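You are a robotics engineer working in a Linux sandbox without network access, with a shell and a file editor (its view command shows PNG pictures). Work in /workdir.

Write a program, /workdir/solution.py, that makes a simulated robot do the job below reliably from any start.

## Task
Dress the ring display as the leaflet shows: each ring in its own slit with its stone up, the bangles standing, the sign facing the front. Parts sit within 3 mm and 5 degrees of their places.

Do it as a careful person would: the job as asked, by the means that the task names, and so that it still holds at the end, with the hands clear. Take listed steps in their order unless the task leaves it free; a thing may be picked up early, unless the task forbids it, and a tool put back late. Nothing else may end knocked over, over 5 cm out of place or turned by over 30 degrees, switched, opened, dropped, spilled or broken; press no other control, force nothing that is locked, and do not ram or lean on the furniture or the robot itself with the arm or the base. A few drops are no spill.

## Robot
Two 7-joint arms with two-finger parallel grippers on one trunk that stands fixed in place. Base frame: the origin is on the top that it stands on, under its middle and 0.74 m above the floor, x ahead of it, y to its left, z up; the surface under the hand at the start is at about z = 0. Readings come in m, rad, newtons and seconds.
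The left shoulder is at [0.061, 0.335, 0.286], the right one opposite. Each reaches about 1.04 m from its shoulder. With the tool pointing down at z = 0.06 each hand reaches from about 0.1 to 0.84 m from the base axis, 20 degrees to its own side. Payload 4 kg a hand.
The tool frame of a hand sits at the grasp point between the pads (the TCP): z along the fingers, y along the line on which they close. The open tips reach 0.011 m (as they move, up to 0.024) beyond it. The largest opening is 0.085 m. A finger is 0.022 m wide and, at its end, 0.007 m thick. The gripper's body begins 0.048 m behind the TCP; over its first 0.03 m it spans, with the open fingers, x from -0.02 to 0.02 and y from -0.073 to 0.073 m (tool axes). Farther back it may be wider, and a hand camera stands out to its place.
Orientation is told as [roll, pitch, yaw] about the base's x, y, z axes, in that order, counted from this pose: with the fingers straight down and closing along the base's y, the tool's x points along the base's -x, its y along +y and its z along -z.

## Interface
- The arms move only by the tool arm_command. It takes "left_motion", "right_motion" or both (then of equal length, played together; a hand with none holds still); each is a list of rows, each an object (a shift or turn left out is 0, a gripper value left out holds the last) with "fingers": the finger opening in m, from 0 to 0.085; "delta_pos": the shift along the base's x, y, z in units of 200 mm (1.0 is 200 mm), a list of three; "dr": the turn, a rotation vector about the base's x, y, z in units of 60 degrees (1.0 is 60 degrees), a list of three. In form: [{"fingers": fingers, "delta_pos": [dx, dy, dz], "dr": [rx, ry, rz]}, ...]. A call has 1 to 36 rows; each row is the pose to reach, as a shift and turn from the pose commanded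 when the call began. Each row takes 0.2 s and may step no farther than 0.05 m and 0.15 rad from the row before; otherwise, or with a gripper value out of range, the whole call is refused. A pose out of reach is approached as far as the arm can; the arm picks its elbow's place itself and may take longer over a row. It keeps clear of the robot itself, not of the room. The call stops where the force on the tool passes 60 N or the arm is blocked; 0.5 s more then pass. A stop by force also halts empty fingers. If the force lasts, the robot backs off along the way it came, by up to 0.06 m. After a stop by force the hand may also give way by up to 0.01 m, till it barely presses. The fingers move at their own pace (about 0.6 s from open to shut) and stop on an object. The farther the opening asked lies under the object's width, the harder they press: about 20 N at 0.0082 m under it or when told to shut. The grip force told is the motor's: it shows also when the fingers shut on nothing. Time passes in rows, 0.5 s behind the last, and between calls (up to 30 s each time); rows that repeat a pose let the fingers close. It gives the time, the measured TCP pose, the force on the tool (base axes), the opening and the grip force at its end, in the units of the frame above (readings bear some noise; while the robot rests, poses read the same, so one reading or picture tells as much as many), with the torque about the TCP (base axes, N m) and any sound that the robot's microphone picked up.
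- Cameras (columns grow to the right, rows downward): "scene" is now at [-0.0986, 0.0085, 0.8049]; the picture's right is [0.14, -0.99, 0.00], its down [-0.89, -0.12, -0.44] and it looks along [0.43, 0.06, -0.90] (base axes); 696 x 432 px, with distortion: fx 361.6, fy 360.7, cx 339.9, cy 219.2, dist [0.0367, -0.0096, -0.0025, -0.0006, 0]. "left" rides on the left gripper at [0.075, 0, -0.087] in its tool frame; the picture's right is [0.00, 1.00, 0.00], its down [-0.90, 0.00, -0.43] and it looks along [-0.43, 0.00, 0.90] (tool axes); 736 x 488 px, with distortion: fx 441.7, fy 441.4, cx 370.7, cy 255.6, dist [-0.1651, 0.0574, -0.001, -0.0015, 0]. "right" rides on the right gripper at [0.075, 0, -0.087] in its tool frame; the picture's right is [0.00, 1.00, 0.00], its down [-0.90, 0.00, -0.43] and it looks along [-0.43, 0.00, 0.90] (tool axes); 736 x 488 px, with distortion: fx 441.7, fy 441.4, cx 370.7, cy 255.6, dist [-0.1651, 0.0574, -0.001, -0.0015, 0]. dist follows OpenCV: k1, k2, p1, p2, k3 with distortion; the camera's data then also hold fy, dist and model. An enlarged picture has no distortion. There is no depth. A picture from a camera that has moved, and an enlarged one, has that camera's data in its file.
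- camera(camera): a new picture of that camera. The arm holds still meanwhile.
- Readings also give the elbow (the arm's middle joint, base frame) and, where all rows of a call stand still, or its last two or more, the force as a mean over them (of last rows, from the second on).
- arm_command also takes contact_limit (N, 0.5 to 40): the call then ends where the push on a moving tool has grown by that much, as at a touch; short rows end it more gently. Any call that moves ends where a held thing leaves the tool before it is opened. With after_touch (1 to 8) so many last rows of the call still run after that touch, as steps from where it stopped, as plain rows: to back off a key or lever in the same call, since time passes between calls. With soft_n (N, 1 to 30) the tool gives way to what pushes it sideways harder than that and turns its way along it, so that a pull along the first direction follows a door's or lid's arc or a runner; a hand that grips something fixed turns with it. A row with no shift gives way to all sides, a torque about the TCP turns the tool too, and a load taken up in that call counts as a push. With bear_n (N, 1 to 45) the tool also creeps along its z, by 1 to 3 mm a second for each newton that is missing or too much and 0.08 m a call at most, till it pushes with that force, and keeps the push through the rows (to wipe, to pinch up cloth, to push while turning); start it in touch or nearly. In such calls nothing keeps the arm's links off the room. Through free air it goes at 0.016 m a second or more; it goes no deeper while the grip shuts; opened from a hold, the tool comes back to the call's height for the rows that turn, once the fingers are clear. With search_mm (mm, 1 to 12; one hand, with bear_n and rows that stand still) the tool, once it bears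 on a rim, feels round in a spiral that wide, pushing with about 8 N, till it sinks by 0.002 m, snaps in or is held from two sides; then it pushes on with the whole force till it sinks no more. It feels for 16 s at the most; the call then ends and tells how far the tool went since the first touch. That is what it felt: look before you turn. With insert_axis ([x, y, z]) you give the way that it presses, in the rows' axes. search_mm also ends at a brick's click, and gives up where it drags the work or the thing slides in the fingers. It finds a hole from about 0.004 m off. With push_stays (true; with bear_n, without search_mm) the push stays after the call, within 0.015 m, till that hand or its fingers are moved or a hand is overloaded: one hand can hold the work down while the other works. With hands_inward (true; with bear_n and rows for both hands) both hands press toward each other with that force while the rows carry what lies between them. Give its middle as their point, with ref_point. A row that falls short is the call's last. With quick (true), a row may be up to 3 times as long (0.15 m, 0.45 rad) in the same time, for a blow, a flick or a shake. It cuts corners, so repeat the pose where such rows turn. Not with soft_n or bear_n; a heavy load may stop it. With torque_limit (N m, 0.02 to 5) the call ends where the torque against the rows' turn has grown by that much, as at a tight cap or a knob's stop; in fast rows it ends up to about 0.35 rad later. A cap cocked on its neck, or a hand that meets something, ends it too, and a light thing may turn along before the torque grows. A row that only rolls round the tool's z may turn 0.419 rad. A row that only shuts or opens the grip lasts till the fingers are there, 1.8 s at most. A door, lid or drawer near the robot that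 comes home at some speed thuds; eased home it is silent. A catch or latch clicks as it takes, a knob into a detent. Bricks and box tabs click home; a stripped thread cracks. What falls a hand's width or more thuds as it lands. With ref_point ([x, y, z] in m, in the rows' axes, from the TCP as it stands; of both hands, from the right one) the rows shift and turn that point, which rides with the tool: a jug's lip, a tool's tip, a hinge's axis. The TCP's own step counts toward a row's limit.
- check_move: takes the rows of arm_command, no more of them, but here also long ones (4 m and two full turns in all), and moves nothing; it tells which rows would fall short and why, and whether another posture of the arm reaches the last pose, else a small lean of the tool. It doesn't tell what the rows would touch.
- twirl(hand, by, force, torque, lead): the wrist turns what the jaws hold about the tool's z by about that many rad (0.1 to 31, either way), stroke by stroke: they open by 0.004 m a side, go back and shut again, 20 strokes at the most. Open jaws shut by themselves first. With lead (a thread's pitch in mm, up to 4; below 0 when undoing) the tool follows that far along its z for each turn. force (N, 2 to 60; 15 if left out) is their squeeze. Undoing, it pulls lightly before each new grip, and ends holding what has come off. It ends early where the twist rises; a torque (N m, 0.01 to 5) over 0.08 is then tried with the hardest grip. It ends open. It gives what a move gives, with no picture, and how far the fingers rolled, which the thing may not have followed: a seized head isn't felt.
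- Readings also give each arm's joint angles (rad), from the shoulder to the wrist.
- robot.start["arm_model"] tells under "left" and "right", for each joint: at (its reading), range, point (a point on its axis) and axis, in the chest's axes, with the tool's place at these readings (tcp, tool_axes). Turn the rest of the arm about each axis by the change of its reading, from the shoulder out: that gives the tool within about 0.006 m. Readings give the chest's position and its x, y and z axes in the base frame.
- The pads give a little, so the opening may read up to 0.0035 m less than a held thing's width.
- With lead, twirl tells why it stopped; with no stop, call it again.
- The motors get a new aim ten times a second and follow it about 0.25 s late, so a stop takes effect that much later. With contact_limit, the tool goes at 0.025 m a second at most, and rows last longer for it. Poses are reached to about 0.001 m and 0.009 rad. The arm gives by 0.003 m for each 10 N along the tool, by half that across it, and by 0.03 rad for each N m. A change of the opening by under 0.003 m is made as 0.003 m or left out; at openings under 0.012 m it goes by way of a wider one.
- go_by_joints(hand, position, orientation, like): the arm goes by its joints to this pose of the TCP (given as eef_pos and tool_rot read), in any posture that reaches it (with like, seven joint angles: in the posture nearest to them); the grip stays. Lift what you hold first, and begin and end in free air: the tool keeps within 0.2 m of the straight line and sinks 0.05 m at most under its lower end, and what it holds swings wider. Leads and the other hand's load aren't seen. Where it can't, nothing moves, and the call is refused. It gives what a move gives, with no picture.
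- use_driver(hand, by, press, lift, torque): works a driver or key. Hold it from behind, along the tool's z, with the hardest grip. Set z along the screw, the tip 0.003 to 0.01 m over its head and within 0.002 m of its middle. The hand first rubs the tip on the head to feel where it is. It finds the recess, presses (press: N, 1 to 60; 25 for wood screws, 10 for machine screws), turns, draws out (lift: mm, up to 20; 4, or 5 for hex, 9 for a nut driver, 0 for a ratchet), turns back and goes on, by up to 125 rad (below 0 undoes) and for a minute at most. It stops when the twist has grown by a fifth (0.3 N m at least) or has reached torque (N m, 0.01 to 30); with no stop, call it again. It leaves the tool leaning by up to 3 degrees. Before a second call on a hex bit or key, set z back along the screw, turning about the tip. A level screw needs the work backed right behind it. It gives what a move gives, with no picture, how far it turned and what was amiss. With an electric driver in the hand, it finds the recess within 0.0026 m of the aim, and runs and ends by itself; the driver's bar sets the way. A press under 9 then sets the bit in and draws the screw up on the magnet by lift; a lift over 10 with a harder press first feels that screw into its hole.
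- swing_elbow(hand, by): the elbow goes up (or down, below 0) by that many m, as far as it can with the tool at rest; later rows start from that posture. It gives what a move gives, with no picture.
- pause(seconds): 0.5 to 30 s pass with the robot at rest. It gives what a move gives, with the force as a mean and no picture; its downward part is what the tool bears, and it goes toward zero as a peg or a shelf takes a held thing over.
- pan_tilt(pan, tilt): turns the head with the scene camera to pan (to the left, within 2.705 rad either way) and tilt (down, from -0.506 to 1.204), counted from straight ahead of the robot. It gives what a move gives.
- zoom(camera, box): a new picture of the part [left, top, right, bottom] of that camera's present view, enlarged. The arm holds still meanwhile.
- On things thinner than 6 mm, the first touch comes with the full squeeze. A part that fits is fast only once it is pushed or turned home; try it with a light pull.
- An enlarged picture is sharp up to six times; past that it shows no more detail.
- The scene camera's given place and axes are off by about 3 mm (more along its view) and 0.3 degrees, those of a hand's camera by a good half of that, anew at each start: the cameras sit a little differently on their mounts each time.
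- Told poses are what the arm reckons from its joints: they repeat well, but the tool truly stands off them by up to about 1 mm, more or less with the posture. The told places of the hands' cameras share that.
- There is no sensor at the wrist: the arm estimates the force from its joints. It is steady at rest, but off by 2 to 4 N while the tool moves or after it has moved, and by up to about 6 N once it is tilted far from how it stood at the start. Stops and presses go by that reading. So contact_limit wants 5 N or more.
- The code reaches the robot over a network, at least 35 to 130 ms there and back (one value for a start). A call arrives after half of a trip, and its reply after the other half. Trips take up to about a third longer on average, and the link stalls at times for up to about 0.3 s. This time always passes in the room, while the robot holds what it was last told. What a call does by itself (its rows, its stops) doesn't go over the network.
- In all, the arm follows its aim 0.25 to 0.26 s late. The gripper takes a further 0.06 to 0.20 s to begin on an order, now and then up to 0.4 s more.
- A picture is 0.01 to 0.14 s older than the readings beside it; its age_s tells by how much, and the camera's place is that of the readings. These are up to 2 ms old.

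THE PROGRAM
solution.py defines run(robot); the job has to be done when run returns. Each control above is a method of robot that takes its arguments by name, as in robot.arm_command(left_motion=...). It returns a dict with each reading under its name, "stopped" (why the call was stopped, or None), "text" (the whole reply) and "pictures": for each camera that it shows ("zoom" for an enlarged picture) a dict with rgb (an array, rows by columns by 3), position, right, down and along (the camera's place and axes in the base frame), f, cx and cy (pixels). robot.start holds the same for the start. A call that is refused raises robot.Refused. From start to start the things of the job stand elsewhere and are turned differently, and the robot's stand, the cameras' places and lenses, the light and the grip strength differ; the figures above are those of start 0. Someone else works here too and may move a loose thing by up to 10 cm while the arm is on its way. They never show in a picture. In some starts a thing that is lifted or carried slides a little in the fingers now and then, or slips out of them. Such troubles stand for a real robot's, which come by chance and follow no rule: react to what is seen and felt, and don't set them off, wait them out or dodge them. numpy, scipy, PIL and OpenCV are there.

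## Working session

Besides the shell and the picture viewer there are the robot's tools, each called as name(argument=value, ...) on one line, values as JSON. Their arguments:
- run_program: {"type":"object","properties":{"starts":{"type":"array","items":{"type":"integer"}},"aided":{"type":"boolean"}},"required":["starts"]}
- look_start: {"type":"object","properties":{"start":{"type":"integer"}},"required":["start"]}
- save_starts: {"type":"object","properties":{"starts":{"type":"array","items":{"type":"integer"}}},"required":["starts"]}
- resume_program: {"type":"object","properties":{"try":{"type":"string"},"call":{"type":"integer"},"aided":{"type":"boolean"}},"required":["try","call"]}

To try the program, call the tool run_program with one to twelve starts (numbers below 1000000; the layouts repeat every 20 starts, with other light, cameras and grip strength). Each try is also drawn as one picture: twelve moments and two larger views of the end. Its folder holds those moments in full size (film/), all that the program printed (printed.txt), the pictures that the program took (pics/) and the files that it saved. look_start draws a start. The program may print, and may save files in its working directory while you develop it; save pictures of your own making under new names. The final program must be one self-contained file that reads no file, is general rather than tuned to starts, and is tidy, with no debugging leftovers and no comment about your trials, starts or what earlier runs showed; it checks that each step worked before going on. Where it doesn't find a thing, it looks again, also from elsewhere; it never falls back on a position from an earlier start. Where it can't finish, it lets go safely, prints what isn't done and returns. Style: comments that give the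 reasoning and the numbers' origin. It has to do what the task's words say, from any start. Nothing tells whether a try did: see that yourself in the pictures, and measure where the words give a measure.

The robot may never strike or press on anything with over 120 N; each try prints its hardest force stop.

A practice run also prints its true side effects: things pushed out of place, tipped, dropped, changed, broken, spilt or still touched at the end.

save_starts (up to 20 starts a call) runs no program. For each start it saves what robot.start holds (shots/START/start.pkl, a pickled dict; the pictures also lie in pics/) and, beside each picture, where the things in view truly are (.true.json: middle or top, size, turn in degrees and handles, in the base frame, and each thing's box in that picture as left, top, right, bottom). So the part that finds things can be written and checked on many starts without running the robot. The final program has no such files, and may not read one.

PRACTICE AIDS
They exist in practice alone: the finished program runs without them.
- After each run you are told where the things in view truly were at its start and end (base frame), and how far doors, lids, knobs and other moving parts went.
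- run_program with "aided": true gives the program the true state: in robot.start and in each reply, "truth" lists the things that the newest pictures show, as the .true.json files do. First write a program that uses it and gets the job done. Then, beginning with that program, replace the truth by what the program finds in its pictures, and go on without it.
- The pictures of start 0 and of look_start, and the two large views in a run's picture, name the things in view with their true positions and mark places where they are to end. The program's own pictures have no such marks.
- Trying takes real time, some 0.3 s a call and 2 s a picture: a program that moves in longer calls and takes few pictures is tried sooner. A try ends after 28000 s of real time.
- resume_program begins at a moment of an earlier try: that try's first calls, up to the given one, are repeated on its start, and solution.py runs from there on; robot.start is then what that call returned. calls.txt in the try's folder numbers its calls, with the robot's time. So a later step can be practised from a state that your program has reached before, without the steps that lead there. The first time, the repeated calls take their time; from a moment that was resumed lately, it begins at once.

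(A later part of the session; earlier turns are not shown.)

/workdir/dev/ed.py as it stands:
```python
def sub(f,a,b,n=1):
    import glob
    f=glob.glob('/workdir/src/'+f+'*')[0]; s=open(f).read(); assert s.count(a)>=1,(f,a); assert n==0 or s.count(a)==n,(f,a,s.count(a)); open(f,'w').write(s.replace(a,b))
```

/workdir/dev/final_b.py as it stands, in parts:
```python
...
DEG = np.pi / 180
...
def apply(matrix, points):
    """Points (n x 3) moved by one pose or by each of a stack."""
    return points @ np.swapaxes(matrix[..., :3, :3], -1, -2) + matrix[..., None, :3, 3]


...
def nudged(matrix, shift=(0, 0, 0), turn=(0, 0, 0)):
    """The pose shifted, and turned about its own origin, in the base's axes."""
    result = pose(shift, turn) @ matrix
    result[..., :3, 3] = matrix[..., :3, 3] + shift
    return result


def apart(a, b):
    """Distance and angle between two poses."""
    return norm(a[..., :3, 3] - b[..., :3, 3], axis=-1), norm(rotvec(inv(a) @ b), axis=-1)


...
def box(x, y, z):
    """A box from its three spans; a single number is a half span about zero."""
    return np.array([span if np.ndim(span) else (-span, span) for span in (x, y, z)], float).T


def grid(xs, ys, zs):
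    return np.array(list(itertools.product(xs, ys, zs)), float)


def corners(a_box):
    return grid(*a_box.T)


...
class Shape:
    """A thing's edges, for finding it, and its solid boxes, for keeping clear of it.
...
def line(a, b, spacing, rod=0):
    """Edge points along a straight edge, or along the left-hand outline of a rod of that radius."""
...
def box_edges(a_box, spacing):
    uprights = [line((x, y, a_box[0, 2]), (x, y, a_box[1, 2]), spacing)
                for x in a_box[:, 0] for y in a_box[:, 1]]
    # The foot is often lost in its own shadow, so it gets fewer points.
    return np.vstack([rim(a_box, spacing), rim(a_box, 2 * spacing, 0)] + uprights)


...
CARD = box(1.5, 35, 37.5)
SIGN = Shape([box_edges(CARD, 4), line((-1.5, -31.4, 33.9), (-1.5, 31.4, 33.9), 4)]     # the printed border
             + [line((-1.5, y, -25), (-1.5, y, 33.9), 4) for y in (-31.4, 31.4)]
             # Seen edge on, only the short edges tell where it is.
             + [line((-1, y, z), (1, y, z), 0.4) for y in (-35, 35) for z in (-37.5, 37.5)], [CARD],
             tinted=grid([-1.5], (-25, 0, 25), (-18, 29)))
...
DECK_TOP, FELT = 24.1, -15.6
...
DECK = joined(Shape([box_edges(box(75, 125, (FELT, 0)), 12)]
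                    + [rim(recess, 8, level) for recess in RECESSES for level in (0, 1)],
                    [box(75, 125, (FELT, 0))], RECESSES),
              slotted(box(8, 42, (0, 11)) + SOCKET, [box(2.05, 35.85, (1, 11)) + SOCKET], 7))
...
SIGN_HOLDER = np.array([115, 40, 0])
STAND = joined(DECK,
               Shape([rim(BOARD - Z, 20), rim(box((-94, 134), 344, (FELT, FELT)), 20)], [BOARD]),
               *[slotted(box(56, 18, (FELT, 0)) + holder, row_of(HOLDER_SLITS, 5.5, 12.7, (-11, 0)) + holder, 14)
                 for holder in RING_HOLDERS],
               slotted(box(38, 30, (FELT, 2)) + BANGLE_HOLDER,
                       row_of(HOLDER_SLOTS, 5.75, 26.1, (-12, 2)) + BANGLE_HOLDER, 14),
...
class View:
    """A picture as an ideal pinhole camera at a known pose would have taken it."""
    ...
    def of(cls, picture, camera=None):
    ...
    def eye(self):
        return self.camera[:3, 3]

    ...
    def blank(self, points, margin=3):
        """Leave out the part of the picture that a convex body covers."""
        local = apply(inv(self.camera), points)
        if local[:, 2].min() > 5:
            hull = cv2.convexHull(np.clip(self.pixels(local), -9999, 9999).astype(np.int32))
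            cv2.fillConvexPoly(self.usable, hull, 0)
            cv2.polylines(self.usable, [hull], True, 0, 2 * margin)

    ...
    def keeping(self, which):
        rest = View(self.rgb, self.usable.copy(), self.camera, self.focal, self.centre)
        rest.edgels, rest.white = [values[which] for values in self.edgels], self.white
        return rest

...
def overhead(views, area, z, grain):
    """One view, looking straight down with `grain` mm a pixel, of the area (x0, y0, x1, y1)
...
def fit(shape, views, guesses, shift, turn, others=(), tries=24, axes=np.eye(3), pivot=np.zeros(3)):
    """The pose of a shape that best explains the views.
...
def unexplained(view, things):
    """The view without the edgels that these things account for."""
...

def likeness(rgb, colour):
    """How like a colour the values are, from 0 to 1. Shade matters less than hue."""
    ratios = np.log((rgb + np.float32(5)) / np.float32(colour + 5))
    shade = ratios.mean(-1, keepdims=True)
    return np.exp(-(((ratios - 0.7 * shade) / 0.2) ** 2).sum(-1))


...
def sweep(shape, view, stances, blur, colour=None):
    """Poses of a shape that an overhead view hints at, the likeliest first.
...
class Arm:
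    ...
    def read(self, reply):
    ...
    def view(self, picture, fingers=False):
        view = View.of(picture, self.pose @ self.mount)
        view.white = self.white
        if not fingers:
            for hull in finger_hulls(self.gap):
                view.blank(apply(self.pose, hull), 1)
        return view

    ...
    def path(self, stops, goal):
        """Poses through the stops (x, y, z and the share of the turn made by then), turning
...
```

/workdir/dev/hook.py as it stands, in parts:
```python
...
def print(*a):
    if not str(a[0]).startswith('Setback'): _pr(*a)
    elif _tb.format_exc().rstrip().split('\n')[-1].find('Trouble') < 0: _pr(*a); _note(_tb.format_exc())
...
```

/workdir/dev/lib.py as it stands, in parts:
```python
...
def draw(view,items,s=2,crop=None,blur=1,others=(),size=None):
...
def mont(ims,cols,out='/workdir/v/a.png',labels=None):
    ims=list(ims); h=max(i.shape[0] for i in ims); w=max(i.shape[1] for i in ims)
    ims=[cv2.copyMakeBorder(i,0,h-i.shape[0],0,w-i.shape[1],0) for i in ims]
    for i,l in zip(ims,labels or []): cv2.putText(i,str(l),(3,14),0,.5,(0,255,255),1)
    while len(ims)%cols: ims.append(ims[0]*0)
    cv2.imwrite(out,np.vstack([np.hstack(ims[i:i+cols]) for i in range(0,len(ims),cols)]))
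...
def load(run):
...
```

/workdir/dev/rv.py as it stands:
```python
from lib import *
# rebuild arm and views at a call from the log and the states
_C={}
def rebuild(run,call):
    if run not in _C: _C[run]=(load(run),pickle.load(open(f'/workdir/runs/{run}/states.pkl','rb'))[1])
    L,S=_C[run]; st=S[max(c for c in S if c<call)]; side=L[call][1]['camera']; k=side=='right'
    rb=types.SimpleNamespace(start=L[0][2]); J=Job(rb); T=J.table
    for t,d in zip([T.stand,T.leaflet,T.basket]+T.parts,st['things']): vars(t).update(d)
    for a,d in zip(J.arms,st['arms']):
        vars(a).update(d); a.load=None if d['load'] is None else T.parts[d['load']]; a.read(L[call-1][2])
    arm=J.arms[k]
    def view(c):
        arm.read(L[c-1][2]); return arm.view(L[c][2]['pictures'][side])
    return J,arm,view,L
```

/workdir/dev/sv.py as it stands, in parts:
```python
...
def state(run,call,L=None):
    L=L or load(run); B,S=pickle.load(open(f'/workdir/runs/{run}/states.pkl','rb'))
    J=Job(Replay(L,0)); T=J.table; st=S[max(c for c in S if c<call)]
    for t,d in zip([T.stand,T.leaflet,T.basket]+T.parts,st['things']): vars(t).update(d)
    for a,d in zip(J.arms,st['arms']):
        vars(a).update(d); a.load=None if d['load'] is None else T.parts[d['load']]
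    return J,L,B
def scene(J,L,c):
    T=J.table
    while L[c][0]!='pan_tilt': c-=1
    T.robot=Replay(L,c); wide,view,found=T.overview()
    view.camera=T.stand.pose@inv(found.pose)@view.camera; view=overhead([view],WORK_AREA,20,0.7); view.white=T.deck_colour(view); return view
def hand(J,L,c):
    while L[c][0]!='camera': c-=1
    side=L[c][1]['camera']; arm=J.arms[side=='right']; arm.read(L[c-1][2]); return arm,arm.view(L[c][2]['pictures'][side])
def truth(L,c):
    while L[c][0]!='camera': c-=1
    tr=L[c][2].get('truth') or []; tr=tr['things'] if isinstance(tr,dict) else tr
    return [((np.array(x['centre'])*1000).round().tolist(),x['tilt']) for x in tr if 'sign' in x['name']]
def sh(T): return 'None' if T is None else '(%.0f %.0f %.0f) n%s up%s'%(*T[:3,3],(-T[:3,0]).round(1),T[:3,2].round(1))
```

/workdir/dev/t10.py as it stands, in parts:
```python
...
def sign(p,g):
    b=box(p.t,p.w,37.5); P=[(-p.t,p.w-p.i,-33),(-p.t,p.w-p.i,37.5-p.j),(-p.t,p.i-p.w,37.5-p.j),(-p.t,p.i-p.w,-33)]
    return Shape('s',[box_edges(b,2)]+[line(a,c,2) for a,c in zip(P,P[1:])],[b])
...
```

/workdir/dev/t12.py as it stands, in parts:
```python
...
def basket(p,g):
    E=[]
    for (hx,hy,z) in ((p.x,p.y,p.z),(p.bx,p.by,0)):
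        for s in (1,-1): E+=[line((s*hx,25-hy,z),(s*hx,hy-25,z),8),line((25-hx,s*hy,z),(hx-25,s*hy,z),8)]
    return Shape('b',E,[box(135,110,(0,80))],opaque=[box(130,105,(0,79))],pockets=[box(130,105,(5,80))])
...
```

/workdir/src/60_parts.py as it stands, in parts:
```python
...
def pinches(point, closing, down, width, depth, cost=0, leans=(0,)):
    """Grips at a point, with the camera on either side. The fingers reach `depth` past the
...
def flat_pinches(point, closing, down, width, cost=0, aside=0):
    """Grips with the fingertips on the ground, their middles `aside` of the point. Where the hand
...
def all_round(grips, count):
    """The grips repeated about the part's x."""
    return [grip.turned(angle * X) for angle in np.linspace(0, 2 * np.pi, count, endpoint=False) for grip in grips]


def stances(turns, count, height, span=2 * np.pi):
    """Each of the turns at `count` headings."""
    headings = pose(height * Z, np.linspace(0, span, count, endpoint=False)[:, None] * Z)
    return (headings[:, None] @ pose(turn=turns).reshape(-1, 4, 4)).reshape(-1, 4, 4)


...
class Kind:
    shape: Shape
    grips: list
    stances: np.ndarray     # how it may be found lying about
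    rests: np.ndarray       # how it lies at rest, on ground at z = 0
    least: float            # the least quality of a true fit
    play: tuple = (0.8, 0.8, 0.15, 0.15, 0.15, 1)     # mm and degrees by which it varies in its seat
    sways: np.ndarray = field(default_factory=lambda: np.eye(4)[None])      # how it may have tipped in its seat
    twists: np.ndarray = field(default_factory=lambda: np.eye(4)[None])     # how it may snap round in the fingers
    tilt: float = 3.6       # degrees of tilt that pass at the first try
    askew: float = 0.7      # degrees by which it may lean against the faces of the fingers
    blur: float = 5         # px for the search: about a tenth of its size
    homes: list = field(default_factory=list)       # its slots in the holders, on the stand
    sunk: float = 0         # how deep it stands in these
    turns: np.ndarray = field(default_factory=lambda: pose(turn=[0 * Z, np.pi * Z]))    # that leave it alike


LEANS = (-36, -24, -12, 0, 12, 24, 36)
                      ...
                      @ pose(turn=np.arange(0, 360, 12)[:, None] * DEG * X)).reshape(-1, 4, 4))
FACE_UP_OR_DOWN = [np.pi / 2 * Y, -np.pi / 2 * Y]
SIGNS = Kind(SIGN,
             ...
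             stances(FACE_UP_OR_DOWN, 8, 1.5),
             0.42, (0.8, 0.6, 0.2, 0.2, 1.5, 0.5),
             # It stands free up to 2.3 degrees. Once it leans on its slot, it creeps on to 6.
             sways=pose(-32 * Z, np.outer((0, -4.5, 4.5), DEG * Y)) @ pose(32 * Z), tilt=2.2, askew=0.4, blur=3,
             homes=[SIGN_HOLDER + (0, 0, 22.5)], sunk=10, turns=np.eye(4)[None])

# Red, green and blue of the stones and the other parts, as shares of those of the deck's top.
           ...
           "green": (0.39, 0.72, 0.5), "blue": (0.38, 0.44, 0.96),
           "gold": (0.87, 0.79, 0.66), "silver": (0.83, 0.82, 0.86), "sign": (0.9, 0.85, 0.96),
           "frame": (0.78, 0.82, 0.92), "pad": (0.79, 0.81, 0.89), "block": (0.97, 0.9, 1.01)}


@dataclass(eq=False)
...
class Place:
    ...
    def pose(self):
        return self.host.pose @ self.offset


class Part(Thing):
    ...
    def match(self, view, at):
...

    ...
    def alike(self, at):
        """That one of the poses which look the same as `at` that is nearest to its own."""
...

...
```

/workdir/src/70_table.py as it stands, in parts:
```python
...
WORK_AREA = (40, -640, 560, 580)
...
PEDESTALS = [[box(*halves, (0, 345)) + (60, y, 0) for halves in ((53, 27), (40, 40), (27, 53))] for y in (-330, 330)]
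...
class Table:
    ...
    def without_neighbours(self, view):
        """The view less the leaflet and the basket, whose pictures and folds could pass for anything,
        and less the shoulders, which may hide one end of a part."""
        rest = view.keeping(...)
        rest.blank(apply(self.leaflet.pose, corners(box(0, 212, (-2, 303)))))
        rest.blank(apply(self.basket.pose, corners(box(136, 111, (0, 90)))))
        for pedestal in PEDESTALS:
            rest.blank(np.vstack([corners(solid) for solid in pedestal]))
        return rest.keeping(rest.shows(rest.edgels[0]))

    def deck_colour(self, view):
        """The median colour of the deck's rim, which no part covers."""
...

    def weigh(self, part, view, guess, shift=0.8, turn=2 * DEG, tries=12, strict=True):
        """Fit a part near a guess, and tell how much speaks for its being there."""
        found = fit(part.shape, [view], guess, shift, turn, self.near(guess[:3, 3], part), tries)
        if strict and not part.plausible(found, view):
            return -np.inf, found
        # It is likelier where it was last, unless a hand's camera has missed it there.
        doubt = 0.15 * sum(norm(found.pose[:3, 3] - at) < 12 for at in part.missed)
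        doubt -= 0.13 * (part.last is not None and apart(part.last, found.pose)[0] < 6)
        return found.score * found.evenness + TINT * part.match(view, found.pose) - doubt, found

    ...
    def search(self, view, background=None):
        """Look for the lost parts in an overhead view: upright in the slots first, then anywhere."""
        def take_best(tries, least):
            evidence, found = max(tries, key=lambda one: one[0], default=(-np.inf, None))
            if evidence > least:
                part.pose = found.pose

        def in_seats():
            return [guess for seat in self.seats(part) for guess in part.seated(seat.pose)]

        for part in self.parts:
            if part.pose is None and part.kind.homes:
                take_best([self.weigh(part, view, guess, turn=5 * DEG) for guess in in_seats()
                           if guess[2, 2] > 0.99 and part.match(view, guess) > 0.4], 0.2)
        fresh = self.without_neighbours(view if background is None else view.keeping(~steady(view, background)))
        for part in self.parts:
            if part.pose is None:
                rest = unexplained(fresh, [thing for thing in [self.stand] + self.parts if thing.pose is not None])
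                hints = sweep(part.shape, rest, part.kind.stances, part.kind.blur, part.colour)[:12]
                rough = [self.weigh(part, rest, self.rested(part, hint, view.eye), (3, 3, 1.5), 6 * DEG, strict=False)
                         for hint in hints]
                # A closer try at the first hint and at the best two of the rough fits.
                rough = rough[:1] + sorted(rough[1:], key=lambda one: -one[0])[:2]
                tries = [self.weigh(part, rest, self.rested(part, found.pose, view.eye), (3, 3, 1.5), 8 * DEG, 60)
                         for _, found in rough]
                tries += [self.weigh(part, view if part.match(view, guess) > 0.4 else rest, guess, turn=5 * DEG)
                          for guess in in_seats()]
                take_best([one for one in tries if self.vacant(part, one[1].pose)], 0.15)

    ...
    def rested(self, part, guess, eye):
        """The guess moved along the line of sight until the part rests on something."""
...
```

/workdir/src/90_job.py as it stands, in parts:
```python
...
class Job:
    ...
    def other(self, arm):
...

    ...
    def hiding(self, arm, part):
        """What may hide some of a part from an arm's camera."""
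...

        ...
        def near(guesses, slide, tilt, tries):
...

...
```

View /workdir/v/a.png

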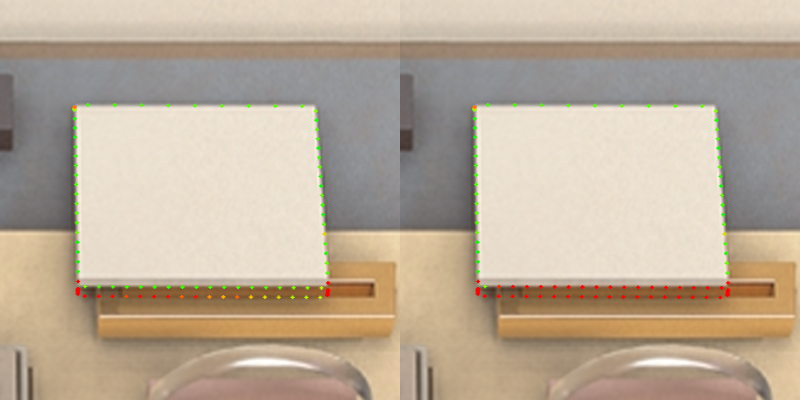

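```bash
cd /workdir && python - <<'E'
import sys; sys.path.insert(0,'dev')
from ed import sub
sub('20', """SIGN = Shape([box_edges(CARD, 4), line((-1.5, -31.4, 33.9), (-1.5, 31.4, 33.9), 4)]     # the printed border
             + [line((-1.5, y, -25), (-1.5, y, 33.9), 4) for y in (-31.4, 31.4)]
""", """SIGN = Shape([box_edges(CARD, 4)]
             # The printed border, which stops well short of the foot.
             + [line((-1.5, -31.4, z), (-1.5, 31.4, z), 4) for z in (-25, 33.9)]
             + [line((-1.5, y, -25), (-1.5, y, 33.9), 4) for y in (-31.4, 31.4)]
""")
sub('30', '''def likeness(rgb, colour):
    """How like a colour the values are, from 0 to 1. Shade matters less than hue."""
    ratios = np.log((rgb + np.float32(5)) / np.float32(colour + 5))
    shade = ratios.mean(-1, keepdims=True)
    return np.exp(-(((ratios - 0.7 * shade) / 0.2) ** 2).sum(-1))
''', '''def likeness(rgb, colour):
    """How like a colour, or the likest of several, the values are, from 0 to 1. Shade matters less than hue."""
    ratios = np.log((rgb[..., None, :] + np.float32(5)) / np.float32(colour + 5))
    shade = ratios.mean(-1, keepdims=True)
    return np.exp(-(((ratios - 0.7 * shade) / 0.2) ** 2).sum(-1)).max(-1)
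''')
sub('60', """           "gold": (0.87, 0.79, 0.66), "silver": (0.83, 0.82, 0.86), "sign": (0.9, 0.85, 0.96),
           "frame": (0.78, 0.82, 0.92), "pad": (0.79, 0.81, 0.89), "block": (0.97, 0.9, 1.01)}
""", """           "gold": (0.87, 0.79, 0.66), "silver": (0.83, 0.82, 0.86),
           "frame": (0.78, 0.82, 0.92), "pad": (0.79, 0.81, 0.89), "block": (0.97, 0.9, 1.01),
           "sign": ((0.9, 0.85, 0.96), (1.09, 1.17, 1.35))}     # its face and its blank back
""")
sub('60', """    turns: np.ndarray = field(default_factory=lambda: pose(turn=[0 * Z, np.pi * Z]))    # that leave it alike
""", """    turns: np.ndarray = field(default_factory=lambda: pose(turn=[0 * Z, np.pi * Z]))    # that leave it alike
    doubles: np.ndarray = field(default_factory=lambda: np.eye(4)[None])    # turns that leave it nearly so
""")
s=open('src/60_parts.py').read()
a=s.index('FACE_UP_OR_DOWN = '); b=s.index('             0.42, (0.8, 0.6')
s=s[:a]+'''ON_EACH_EDGE = pose(turn=np.arange(4)[:, None] * np.pi / 2 * X)
SIGNS = Kind(SIGN,
             all_round([grip for y in (-15, 0, 15) for grip in pinches((0, y, 37.5), X, -Z, 3, 18, abs(y) / 8, LEANS)], 4)
             # Lying flat, it holds better by its top and foot than by its sides. Taken off its
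             # middle, it leaves room for the other hand.
             + [grip for down in (X, -X) for off in (-21, 0, 21) for grip in
                flat_pinches(off * Y, Z, down, 75, 3 * (not off)) + flat_pinches(off * Z, Y, down, 70, 9)],
             (stances(np.outer((90, 76, 62, 46, 25, 0), -DEG * Y), 36, 20)[:, None] @ ON_EACH_EDGE[:2]).reshape(-1, 4, 4),
             stances([np.pi / 2 * Y, -np.pi / 2 * Y], 8, 1.5),
'''+s[b:]
s=s.replace("""tilt=2.2, askew=0.4, blur=3,
             homes=[SIGN_HOLDER + (0, 0, 22.5)], sunk=10, turns=np.eye(4)[None])""","""tilt=2.2, askew=0.4,
             homes=[SIGN_HOLDER + (0, 0, 22.5)], sunk=10, turns=np.eye(4)[None],
             doubles=np.vstack([ON_EACH_EDGE, ON_EACH_EDGE @ pose(turn=np.pi * Z)]))""")
open('src/60_parts.py','w').write(s)
sub('70', """        rest = view.keeping(...)
        rest.blank(apply(self.leaflet.pose, corners(box(0, 212, (-2, 303)))))
        rest.blank(apply(self.basket.pose, corners(box(136, 111, (0, 90)))))
        for pedestal in PEDESTALS:
            rest.blank(np.vstack([corners(solid) for solid in pedestal]))
""", """        rest = view.keeping(...)
        for hull in [apply(self.leaflet.pose, corners(box(0, 212, (-2, 303)))),
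                     apply(self.basket.pose, corners(box(136, 111, (0, 90)))),
                     *[np.vstack([corners(solid) for solid in pedestal]) for pedestal in PEDESTALS]]:
            rest.blank(np.minimum(hull, view.eye + (np.inf, np.inf, -20)))      # A hand's camera is lower than these.
""")
sub('70', """        found = fit(part.shape, [view], guess, shift, turn, self.near(guess[:3, 3], part), tries)
""", """        fits = [fit(part.shape, [view], guess @ double, shift, turn, self.near(guess[:3, 3], part), tries)
                for double in part.kind.doubles[:None if strict else 1]]
        # Where the picture does not tell which way round it is, it has most likely turned least.
        before = next(at for at in (part.pose, part.last, guess) if at is not None)
        found = max(fits, key=lambda one: one.score - 0.015 * apart(before, one.pose)[1])
""")
E
cd dev; cat > t62.py <<'E'
from sv import *
import re
run=sys.argv[1]; L=load(run)
ev=open(f'/workdir/runs/{run}/events.txt').read().split('\n')
cs=[(int(l.split()[0]),'SURVEY' in l,l) for l in ev if 'SURVEY' in l or 'SEARCHED' in l]
J,_,B=state(run,cs[1][0],L); bg=unexplained(scene(J,L,cs[0][0]-B),J.table.parts[:-1])
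drops=[int(l.split()[0]) for l in ev if 'DROPPED' in l]
def one(x):
    c,sc,l=x; J,_,B=state(run,c,L); T=J.table; sign=T.parts[-1]; t=time.time()
    if drops and c>drops[0]: sign.last=pose((340,-30,95))
    was=sign.pose
    if sc:
        v=scene(J,L,c-B); sign.pose=None; T.search(v,bg)
    else:
        x,y=map(float,l.split()[3:5]); arm,v=hand(J,L,c-B); sign.pose=None; v=overhead([v],(x-220,y-220,x+220,y+220),20,0.7); T.search(v)
    return c,sc,sh(sign.pose),time.time()-t,draw(v,[(SIGN,sign.pose if sign.pose is not None else pose((350,-50,20)))],crop=25,size=230)
if __name__=='__main__':
    from multiprocessing import Pool
    R=Pool(4).map(one,cs[1:int(sys.argv[2])])
    for r in R: print(r[0],r[1],r[2],'%.0fs'%r[3])
    mont([r[4] for r in R],6,labels=[r[0] for r in R])
E
python t62.py 040_start130 19
```

```text
74 True (342 66 32) n[ 0.3 -0.   1. ] up[ 0.6 -0.8 -0.2] 34s
97 True (342 66 32) n[ 0.3 -0.   1. ] up[ 0.6 -0.8 -0.2] 36s
132 True (340 36 39) n[0.4 0.3 0.8] up[-0.8 -0.4  0.6] 33s
174 True (374 18 30) n[ 0.2 -0.   1. ] up[ 0.6 -0.8 -0.1] 31s
272 True (321 -68 62) n[-1. -0. -0.] up[-0. -0.  1.] 8s
298 True (342 -10 28) n[-0.5 -0.  -0.9] up[-0.9 -0.1  0.5] 33s
415 True (320 -68 63) n[-1.  -0.  -0.1] up[-0.1  0.   1. ] 8s
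440 True (323 -57 48) n[ 0.6 -0.1 -0.8] up[ 0.   1.  -0.1] 33s
446 False (366 -53 38) n[ 0.1  0.1 -1. ] up[1.  0.  0.1] 38s
451 False (376 -56 23) n[-0.2  0.2 -1. ] up[ 1.  -0.  -0.2] 39s
480 True (323 -57 48) n[ 0.6 -0.1 -0.8] up[ 0.   1.  -0.1] 32s
486 False (355 -56 29) n[-0.5 -0.1 -0.9] up[ 0.9  0.  -0.5] 34s
515 True (323 -57 47) n[ 0.6 -0.1 -0.8] up[ 0.   1.  -0.1] 34s
522 False None 28s
537 True (323 -57 48) n[ 0.6 -0.1 -0.8] up[ 0.  1. -0.] 34s
544 False None 26s
559 True (321 -57 50) n[ 0.6 -0.1 -0.8] up[ 0.   1.  -0.1] 24s
559 False None 8s
```

View /workdir/v/a.png

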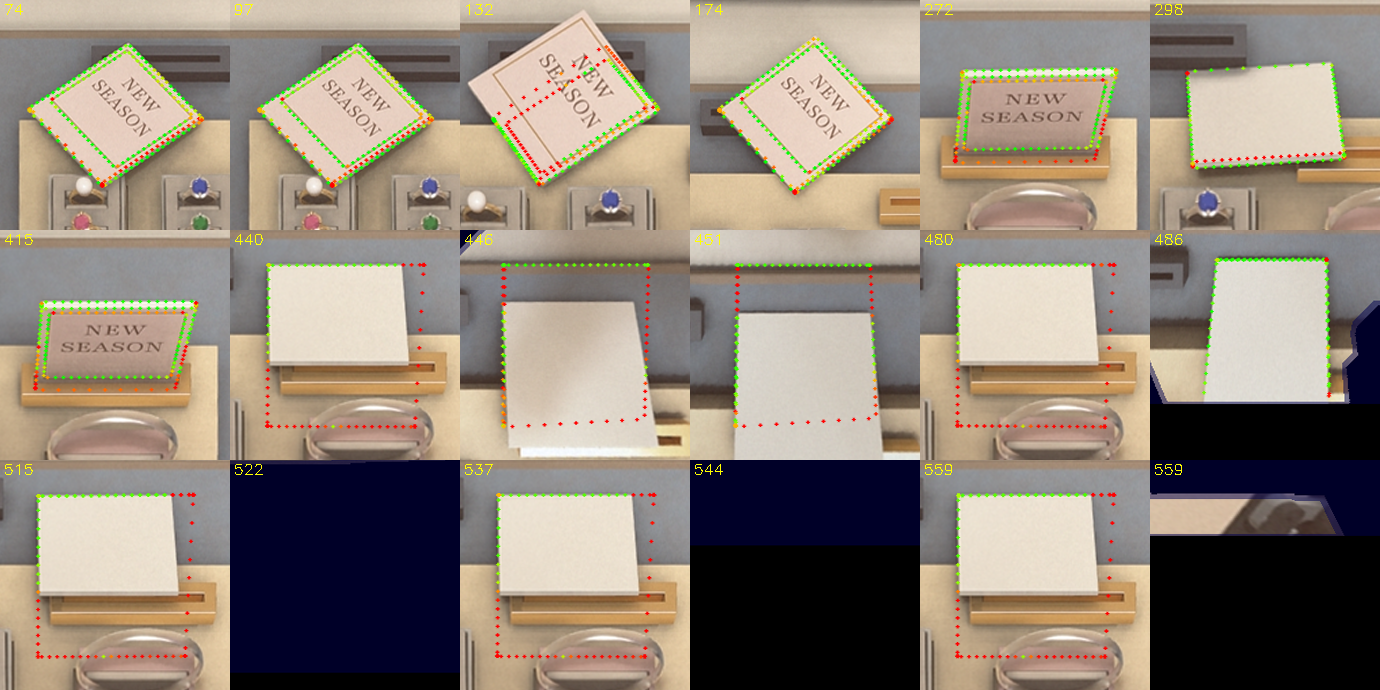

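```bash
cd /workdir && python - <<'E'
import sys; sys.path.insert(0,'dev')
from ed import sub
sub('20', "tinted=grid([-1.5], (-25, 0, 25), (-18, 29)))", "tinted=grid([-1.5], (-28, 0, 28), (-31, -12, 29)))")
E
cd dev; cat > t63.py <<'E'
from sv import *
run='040_start130'; L=load(run); J,_,B=state(run,74,L); bg=unexplained(scene(J,L,20-B),J.table.parts[:-1])
def one(x):
    c,xy=x; J,_,B=state(run,c,L); T=J.table; sign=T.parts[-1]; out=[]
    w=Table.weigh
    def wl(p,view,g,*a,**k):
        e,f=w(T,p,view,g,*a,**k); 
        if a and len(out)<15 and (len(out)<4 or len(out)>11): out.append(f'  {sh(g)} -> {sh(f.pose)} e%.2f q%.2f c%.2f v%.2f m%.2f'%(e,f.quality,f.coverage,f.evenness,p.match(view,f.pose)))
        elif a: out.append('')
        return e,f
    T.weigh=wl; sign.pose=None
    if xy is None: T.search(scene(J,L,c-B),bg)
    else:
        x,y=xy; arm,v=hand(J,L,c-B); T.search(overhead([v],(x-220,y-220,x+220,y+220),20,0.7))
    return f'{c}\n'+'\n'.join(o for o in out if o)
if __name__=='__main__':
    from multiprocessing import Pool
    for r in Pool(4).map(one,[(132,None),(440,None),(451,(400,-90))]): print(r)
E
python t63.py
```

```text
132
  (346 42 36) n[-0.4 -0.2 -0.9] up[-0.8 -0.4  0.5] -> (344 37 36) n[-0.4 -0.3 -0.9] up[-0.8 -0.4  0.5] e0.42 q0.65 c0.55 v1.00 m0.95
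  (377 35 52) n[-0.8 -0.5 -0.4] up[-0.4 -0.2  0.9] -> (379 37 52) n[-0.7 -0.5 -0.5] up[-0.4 -0.2  0.9] e0.23 q0.34 c0.42 v0.00 m0.93
  (320 3 57) n[-0.9 -0.3 -0.4] up[-0.4 -0.1  0.9] -> (320 5 57) n[-0.8 -0.5 -0.4] up[-0.4 -0.1  0.9] e0.18 q0.52 c0.40 v0.00 m0.71
  (336 75 58) n[-0.5  0.9 -0. ] up[-0.9 -0.5  0. ] -> (335 78 58) n[-0.5  0.8 -0.2] up[-0.9 -0.5 -0. ] e0.18 q0.33 c0.40 v0.00 m0.73
  (341 37 40) n[-0.4 -0.3 -0.9] up[-0.8 -0.4  0.5] -> (340 36 39) n[0.4 0.3 0.8] up[-0.8 -0.4  0.6] e0.43 q0.54 c0.81 v1.00 m0.94
  (379 37 51) n[-0.7 -0.5 -0.5] up[-0.4 -0.2  0.9] -> (379 39 51) n[0.7 0.5 0.5] up[-0.5 -0.2  0.9] e-inf q0.40 c0.40 v0.01 m0.93
  (390 -11 41) n[-0.6 -0.4 -0.7] up[-0.7 -0.2  0.7] -> (392 -11 41) n[-0.5 -0.5 -0.7] up[ 0.7  0.2 -0.7] e-inf q0.43 c0.50 v0.00 m0.91
440
  (344 -54 45) n[-1. -0. -0.] up[0. 0. 1.] -> (343 -53 45) n[-1.   0.1 -0.1] up[-0.   0.2  1. ] e0.25 q0.31 c0.75 v0.57 m1.00
  (361 -18 61) n[-0. -1. -0.] up[0. 0. 1.] -> (363 -19 61) n[ 0. -1.  0.] up[0.1 0.  1. ] e0.25 q0.31 c0.38 v0.00 m0.99
  (348 -62 42) n[ 1. -0. -0.] up[0. 1. 0.] -> (345 -56 42) n[1. 0. 0.] up[-0.  1.  0.] e0.28 q0.42 c0.47 v0.63 m1.00
  (335 -18 60) n[-0. -1. -0.] up[0. 0. 1.] -> (335 -18 60) n[ 0. -1.  0.] up[0. 0. 1.] e0.20 q0.19 c0.40 v0.00 m0.82
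  (331 -51 66) n[-1.   0.1 -0.1] up[-0.   0.2  1. ] -> (332 -50 66) n[ 1.  -0.1  0.1] up[-0.1  0.1  1. ] e-inf q0.50 c0.52 v0.46 m1.00
  (323 -57 48) n[ 0.6 -0.1 -0.8] up[ 0.   1.  -0.1] -> (323 -57 48) n[ 0.6 -0.1 -0.8] up[ 0.   1.  -0.1] e0.29 q0.43 c0.50 v0.76 m0.98
  (344 -56 43) n[1. 0. 0.] up[-0.  1.  0.] -> (346 -53 42) n[ 1.  -0.1  0.1] up[-0.1  0.2  1. ] e-inf q0.49 c0.44 v0.44 m1.00
451
  (362 -56 38) n[ 0.   0.2 -1. ] up[0.  1.  0.2] -> (359 -59 40) n[-0.2  0.1 -1. ] up[0.  1.  0.1] e0.35 q0.55 c0.56 v1.00 m0.98
  (351 -52 60) n[-0.9  0.3 -0. ] up[0. 0. 1.] -> (348 -57 60) n[-1.   0.3  0. ] up[ 0.  -0.1  1. ] e0.25 q0.32 c0.55 v0.00 m0.99
  (360 -24 60) n[-0. -1. -0.] up[0. 0. 1.] -> (359 -22 60) n[-0.  -1.  -0.1] up[ 0.  -0.1  1. ] e0.23 q0.29 c0.43 v0.81 m0.93
  (379 -54 29) n[-0.  -0.5 -0.9] up[ 1. -0.  0.] -> (377 -53 29) n[-0.1 -0.4 -0.9] up[ 1.   0.  -0.1] e0.37 q0.54 c0.55 v1.00 m0.98
  (355 -60 33) n[-0.2  0.1 -1. ] up[0.  1.  0.1] -> (353 -56 30) n[-0.2  0.1 -1. ] up[-1.   0.   0.2] e0.38 q0.60 c0.50 v1.00 m0.99
  (378 -53 32) n[-0.1 -0.4 -0.9] up[ 1.   0.  -0.1] -> (380 -52 32) n[-0.1 -0.5 -0.8] up[ 0.1 -0.8  0.5] e0.36 q0.53 c0.53 v0.98 m0.98
  (382 -49 39) n[-0.1  0.7 -0.7] up[0.1 0.7 0.7] -> (382 -49 39) n[-0.1  0.7 -0.7] up[0.1 0.7 0.7] e0.30 q0.47 c0.56 v0.57 m0.98
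```

```bash
cd /workdir && python - <<'E'
import sys; sys.path.insert(0,'dev')
from ed import sub
sub('70', """                hints = sweep(part.shape, rest, part.kind.stances, part.kind.blur, part.colour)[:12]
""", """                hints = sweep(part.shape, rest, part.kind.stances, part.kind.blur, part.colour)[:12]
                if part.kind is SIGNS:
                    # A plain card has much the same outline in many stances; only a close fit tells them apart.
                    hints = [fit(SIGN, [rest], nudged(SIGNS.stances, (hint - SIGNS.stances)[:, :3, 3]), 8, 8 * DEG).pose
                             for hint in hints[:4]]
""")
sub('70', """                tries = [self.weigh(part, rest, self.rested(part, found.pose, view.eye), (3, 3, 1.5), 8 * DEG, 60)
                         for _, found in rough]
""", """                tries = [self.weigh(part, rest, self.rested(part, found.pose, view.eye), (3, 3, 1.5), 8 * DEG, 60)
                         for _, found in rough]
""")
E
cd dev; python t62.py 040_start130 13
```

```text
74 True (343 66 30) n[ 0.3 -0.   1. ] up[ 0.6 -0.8 -0.2] 37s
97 True (342 66 31) n[ 0.3 -0.   1. ] up[ 0.6 -0.8 -0.2] 37s
132 True (359 42 22) n[0.1 0.  1. ] up[ 0.6 -0.8 -0.1] 37s
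174 True (381 18 19) n[ 0.1 -0.   1. ] up[ 0.6 -0.8 -0.1] 34s
272 True (321 -68 62) n[-1. -0. -0.] up[-0. -0.  1.] 9s
298 True (343 -10 28) n[-0.5 -0.  -0.9] up[-0.9 -0.1  0.5] 37s
415 True (320 -68 63) n[-1.  -0.  -0.1] up[-0.1  0.   1. ] 9s
440 True (353 -55 26) n[-0.5 -0.  -0.9] up[ 0.9 -0.  -0.5] 34s
446 False None 37s
451 False (352 -56 25) n[-0.4 -0.  -0.9] up[-0.9 -0.   0.4] 39s
480 True (353 -55 27) n[-0.5 -0.  -0.9] up[ 0.9 -0.  -0.5] 23s
486 False (357 -56 33) n[-0.5 -0.2 -0.8] up[ 0.9  0.  -0.5] 22s
```

View /workdir/v/a.png

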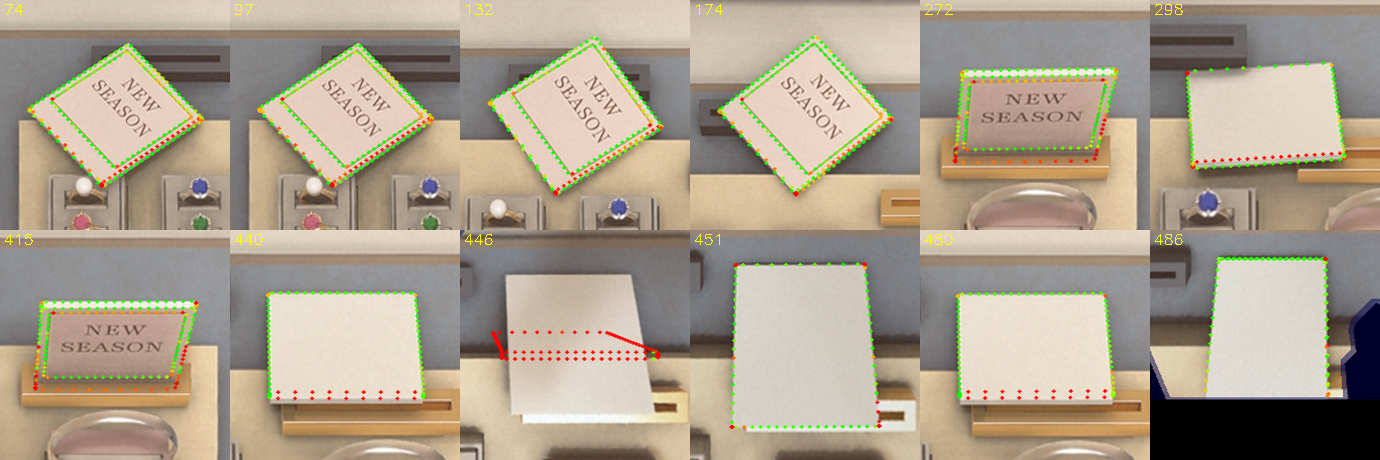

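```bash
cd /workdir && python - <<'E'
import sys; sys.path.insert(0,'dev')
from ed import sub
sub('20', """SIGN = Shape([box_edges(CARD, 4)]
""", """SIGN = Shape([line((x, -35, z), (x, 35, z), 4) for x in (-1.5, 1.5) for z in (-37.5, 37.5)]
             + [line((x, y, -37.5), (x, y, 37.5), 4) for x in (-1.5, 1.5) for y in (-35, 35)]
""")
E
cd dev; cat t57.py | head -30; cat > t64.py <<'E'
from sv import *
import os
from PIL import Image
def pic(f):
    j=json.load(open(f[:-4]+'.json')); j['rgb']=np.array(Image.open(f).convert('RGB')); return j
def one(d):
    fs=sorted(glob.glob(d+'/pics/*_zoom.png'),key=lambda f:int(os.path.basename(f).split('_')[0])); out=[]
    for which,some in (('first',fs[:8]),('last',fs[-8:])):
        v=overhead([View.of(pic(f)) for f in some],WORK_AREA,20,0.7); T=Table(None); sign=T.parts[-1]
        if which=='first':
            f=fit(STAND,[v],sweep(DECK,v,pose(DECK_TOP*Z,np.arange(-45,46,5)[:,None]*DEG*Z),8)[:3],5,DEG); st=f.pose
        T.stand.pose=st; v.white=T.deck_colour(v)
        seat=st@pose(SIGNS.homes[0]) if which=='first' else sign.place.pose
        if which=='last':
            for p in T.parts[:-1]: p.pose=p.place.pose
        F=[fit(SIGN,[v],seat@db,0.8,5*DEG,T.near(seat[:3,3],sign),12) for db in SIGNS.doubles]
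        sc=np.array([f.score-0.015*apart(seat,f.pose)[1] for f in F])
        # the other way about: believed upside down
        out.append('%s %.2f(%d) raw%.2f q%.2f c%.2f'%(which[0],sc[0]-sc[1:].max(),sc[1:].argmax()+1,F[0].score-F[2].score,F[0].quality,F[0].coverage))
    return os.path.basename(d)[9:]+' '+' '.join(out)
if __name__=='__main__':
    from multiprocessing import Pool
    R=Pool(4).map(one,sorted(glob.glob('/workdir/runs/029*')+glob.glob('/workdir/runs/034*')+glob.glob('/workdir/runs/035*')))
    for a,b in zip(R[::2],R[1::2]): print(a,'|',b)
E
python t64.py
```

```text
# first survey of each try, against the layout's true places
from t53 import *
import re
TR={}
for k in range(20):
    seen={}
    for f in glob.glob('/workdir/shots/%d/pics/*.true.json'%k):
        j=json.load(open(f)); j=j['things'] if isinstance(j,dict) else j
        for x in j:
            if 'centre' in x: seen[x['name'],tuple(x['centre'])]=1
    TR[k]=list(seen)
def one(d):
    T=S.Table(Fake(d)); T.survey(); k=int(d.split('start')[1])%20; bad=[]
    for p in T.parts:
        if p.pose is None: bad.append(p.name+' missing'); continue
        c=[np.array(c)*1000 for n,c in TR[k] if all(w in n.split() for w in p.name.split())]
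        if c and len(c)>=(2 if p.sort in('frame','pad') else 1):
            e=min(S.norm((x-p.pose[:3,3])[:2]) for x in c)
            if e>9: bad.append('%s %d off at %s'%(p.name,e,p.pose[:2,3].round()))
    return os.path.basename(d),bad
if __name__=='__main__':
    from multiprocessing import Pool
    ds=sorted(sum([glob.glob('/workdir/runs/%s*'%a) for a in sys.argv[1:]],[]))
    R=Pool(2).map(one,ds)
    print(len(R),'surveys;',[r for r in R if r[1]])
100 f 0.12(2) raw0.07 q0.72 c0.62 l 0.17(2) raw0.13 q0.78 c0.69 | 101 f 0.13(2) raw0.09 q0.65 c0.69 l 0.16(6) raw0.14 q0.73 c0.69
102 f 0.13(2) raw0.08 q0.71 c0.69 l 0.13(2) raw0.08 q0.73 c0.62 | 103 f 0.13(2) raw0.09 q0.72 c0.62 l 0.14(2) raw0.09 q0.75 c0.61
104 f 0.10(2) raw0.05 q0.58 c0.69 l 0.15(2) raw0.10 q0.72 c0.68 | 105 f 0.12(2) raw0.08 q0.69 c0.62 l 0.13(2) raw0.08 q0.77 c0.61
114 f 0.13(2) raw0.09 q0.74 c0.62 l 0.13(2) raw0.08 q0.78 c0.62 | 115 f 0.12(6) raw0.08 q0.69 c0.62 l 0.12(2) raw0.07 q0.76 c0.62
116 f 0.12(2) raw0.07 q0.65 c0.62 l 0.13(2) raw0.08 q0.73 c0.61 | 117 f 0.15(2) raw0.10 q0.75 c0.62 l 0.14(2) raw0.10 q0.75 c0.62
118 f 0.12(2) raw0.08 q0.71 c0.62 l 0.13(2) raw0.09 q0.77 c0.62 | 119 f 0.14(2) raw0.10 q0.73 c0.62 l 0.10(2) raw0.05 q0.76 c0.62
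106 f 0.15(2) raw0.10 q0.72 c0.62 l 0.14(2) raw0.09 q0.75 c0.62 | 107 f 0.14(2) raw0.09 q0.62 c0.69 l 0.13(2) raw0.09 q0.74 c0.61
108 f 0.12(2) raw0.08 q0.67 c0.69 l 0.14(2) raw0.09 q0.76 c0.62 | 109 f 0.12(2) raw0.07 q0.67 c0.69 l 0.13(2) raw0.08 q0.72 c0.69
110 f 0.13(2) raw0.08 q0.66 c0.62 l 0.13(2) raw0.09 q0.73 c0.69 | 111 f 0.13(2) raw0.09 q0.67 c0.69 l 0.13(2) raw0.08 q0.75 c0.61
112 f 0.13(2) raw0.08 q0.71 c0.62 l 0.13(2) raw0.08 q0.75 c0.68 | 113 f 0.14(2) raw0.09 q0.75 c0.62 l 0.13(2) raw0.09 q0.78 c0.61
124 f 0.11(2) raw0.07 q0.67 c0.69 l 0.18(2) raw0.13 q0.74 c0.68 | 125 f 0.13(2) raw0.08 q0.70 c0.62 l 0.12(2) raw0.08 q0.72 c0.69
134 f 0.13(2) raw0.08 q0.74 c0.62 l 0.13(2) raw0.08 q0.74 c0.62 | 137 f 0.15(2) raw0.10 q0.76 c0.62 l 0.13(2) raw0.08 q0.75 c0.62
108 f 0.13(2) raw0.09 q0.70 c0.69 l 0.12(2) raw0.07 q0.75 c0.62 | 121 f 0.12(2) raw0.07 q0.69 c0.62 l 0.14(2) raw0.09 q0.75 c0.69
128 f 0.15(2) raw0.11 q0.67 c0.69 l 0.14(2) raw0.09 q0.78 c0.62 | 129 f 0.14(2) raw0.09 q0.70 c0.69 l 0.13(2) raw0.09 q0.75 c0.68
130 f 0.12(2) raw0.07 q0.66 c0.62 l 0.03(5) raw0.04 q0.11 c0.61 | 135 f 0.13(6) raw0.09 q0.71 c0.62 l 0.12(2) raw0.08 q0.76 c0.62
136 f 0.14(2) raw0.10 q0.65 c0.62 l 0.10(2) raw0.05 q0.75 c0.61 | 139 f 0.12(2) raw0.08 q0.72 c0.62 l 0.11(2) raw0.06 q0.75 c0.62
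144 f 0.12(2) raw0.07 q0.67 c0.69 l 0.14(2) raw0.10 q0.73 c0.68 | 145 f 0.12(2) raw0.08 q0.72 c0.62 l 0.14(2) raw0.09 q0.71 c0.69
148 f 0.14(2) raw0.09 q0.73 c0.69 l 0.13(2) raw0.09 q0.75 c0.61 | 154 f 0.12(2) raw0.07 q0.69 c0.62 l 0.13(2) raw0.08 q0.72 c0.62
```

```bash
cd /workdir && python - <<'E'
import sys; sys.path.insert(0,'dev')
from ed import sub
sub('70', "one.score - 0.015 * apart(before", "one.score - 0.01 * apart(before")
sub('60', """        return (seat if self.pose is None else self.alike(seat)) @ self.kind.sways
""", """        if self.pose is not None:
            ways = self.alike(seat) @ self.kind.doubles
            seat = ways[apart(ways, self.pose)[1].argmin()]
        return seat @ self.kind.sways
""")
E
cd dev; cat > t65.py <<'E'
from sv import *
run='040_start130'; L=load(run); ims=[]
for cs,st in (([202],203),([219],214),([219,223],214),([333],334),([352],346),([352,356],346),([376,380],381),([80,84],81)):
    J,_,B=state(run,st,L); sign=J.table.parts[-1]
    if st in (214,346):
        S=pickle.load(open(f'/workdir/runs/{run}/states.pkl','rb'))[1]
    vs=[]
    for c in cs: arm,v=hand(J,L,c-B); vs.append(v)
    o=J.other(arm)
    if o.load: o.read(L[cs[-1]-B-1][2])
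    f=fit(SIGN,vs,sign.pose,3,7*DEG,J.hiding(arm,sign),60)
    print(cs,sh(sign.pose),'->',sh(f.pose),'q%.2f c%.2f v%.2f'%(f.quality,f.coverage,f.evenness),truth(L,cs[-1]-B))
    ims.append(draw(vs[-1],[(SIGN,f.pose)],crop=15,size=300,others=J.hiding(arm,sign)))
mont(ims,4)
E
python t65.py
```

```text
[202] (360 -70 160) n[0.1 0.7 0.7] up[-0.  -0.7  0.7] -> (361 -72 160) n[0.  0.7 0.7] up[-0.2 -0.7  0.7] q0.40 c0.50 v0.56 [([360.0, -70.0, 161.0], 47)]
[219] (360 -70 160) n[0.1 0.7 0.7] up[-0.  -0.7  0.7] -> (361 -69 161) n[0.1 0.6 0.8] up[ 0.  -0.8  0.6] q0.38 c0.43 v0.77 [([360.0, -70.0, 161.0], 48)]
[219, 223] (360 -70 160) n[0.1 0.7 0.7] up[-0.  -0.7  0.7] -> (359 -68 161) n[0.1 0.6 0.8] up[ 0.1 -0.8  0.6] q0.44 c0.70 v1.00 [([360.0, -70.0, 161.0], 48)]
[333] (310 70 89) n[ 0.5  0.7 -0.5] up[0.5 0.2 0.8] -> (309 70 89) n[ 0.6  0.7 -0.5] up[0.5 0.2 0.8] q0.54 c0.56 v0.30 [([310.0, 70.0, 90.0], 34)]
[352] (310 70 90) n[ 0.5  0.7 -0.5] up[0.5 0.2 0.8] -> (309 69 89) n[ 0.6  0.7 -0.5] up[0.5 0.2 0.8] q0.53 c0.57 v0.29 [([310.0, 69.0, 91.0], 34)]
[352, 356] (310 70 90) n[ 0.5  0.7 -0.5] up[0.5 0.2 0.8] -> (309 70 90) n[ 0.6  0.7 -0.5] up[0.5 0.2 0.8] q0.61 c0.87 v0.27 [([310.0, 69.0, 91.0], 34)]
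[376, 380] (360 -70 90) n[-0.2  0.8 -0.5] up[-0.4  0.4  0.8] -> (359 -70 89) n[-0.2  0.8 -0.5] up[-0.4  0.4  0.8] q0.56 c0.86 v0.75 [([359.0, -71.0, 90.0], 34)]
[80, 84] (338 65 35) n[0.2 0.2 1. ] up[-0.8 -0.6  0.3] -> (340 62 29) n[0.1 0.  1. ] up[-0.8 -0.7  0.1] q0.40 c1.33 v1.00 [([341.0, 66.0, 34.0], 99)]
```

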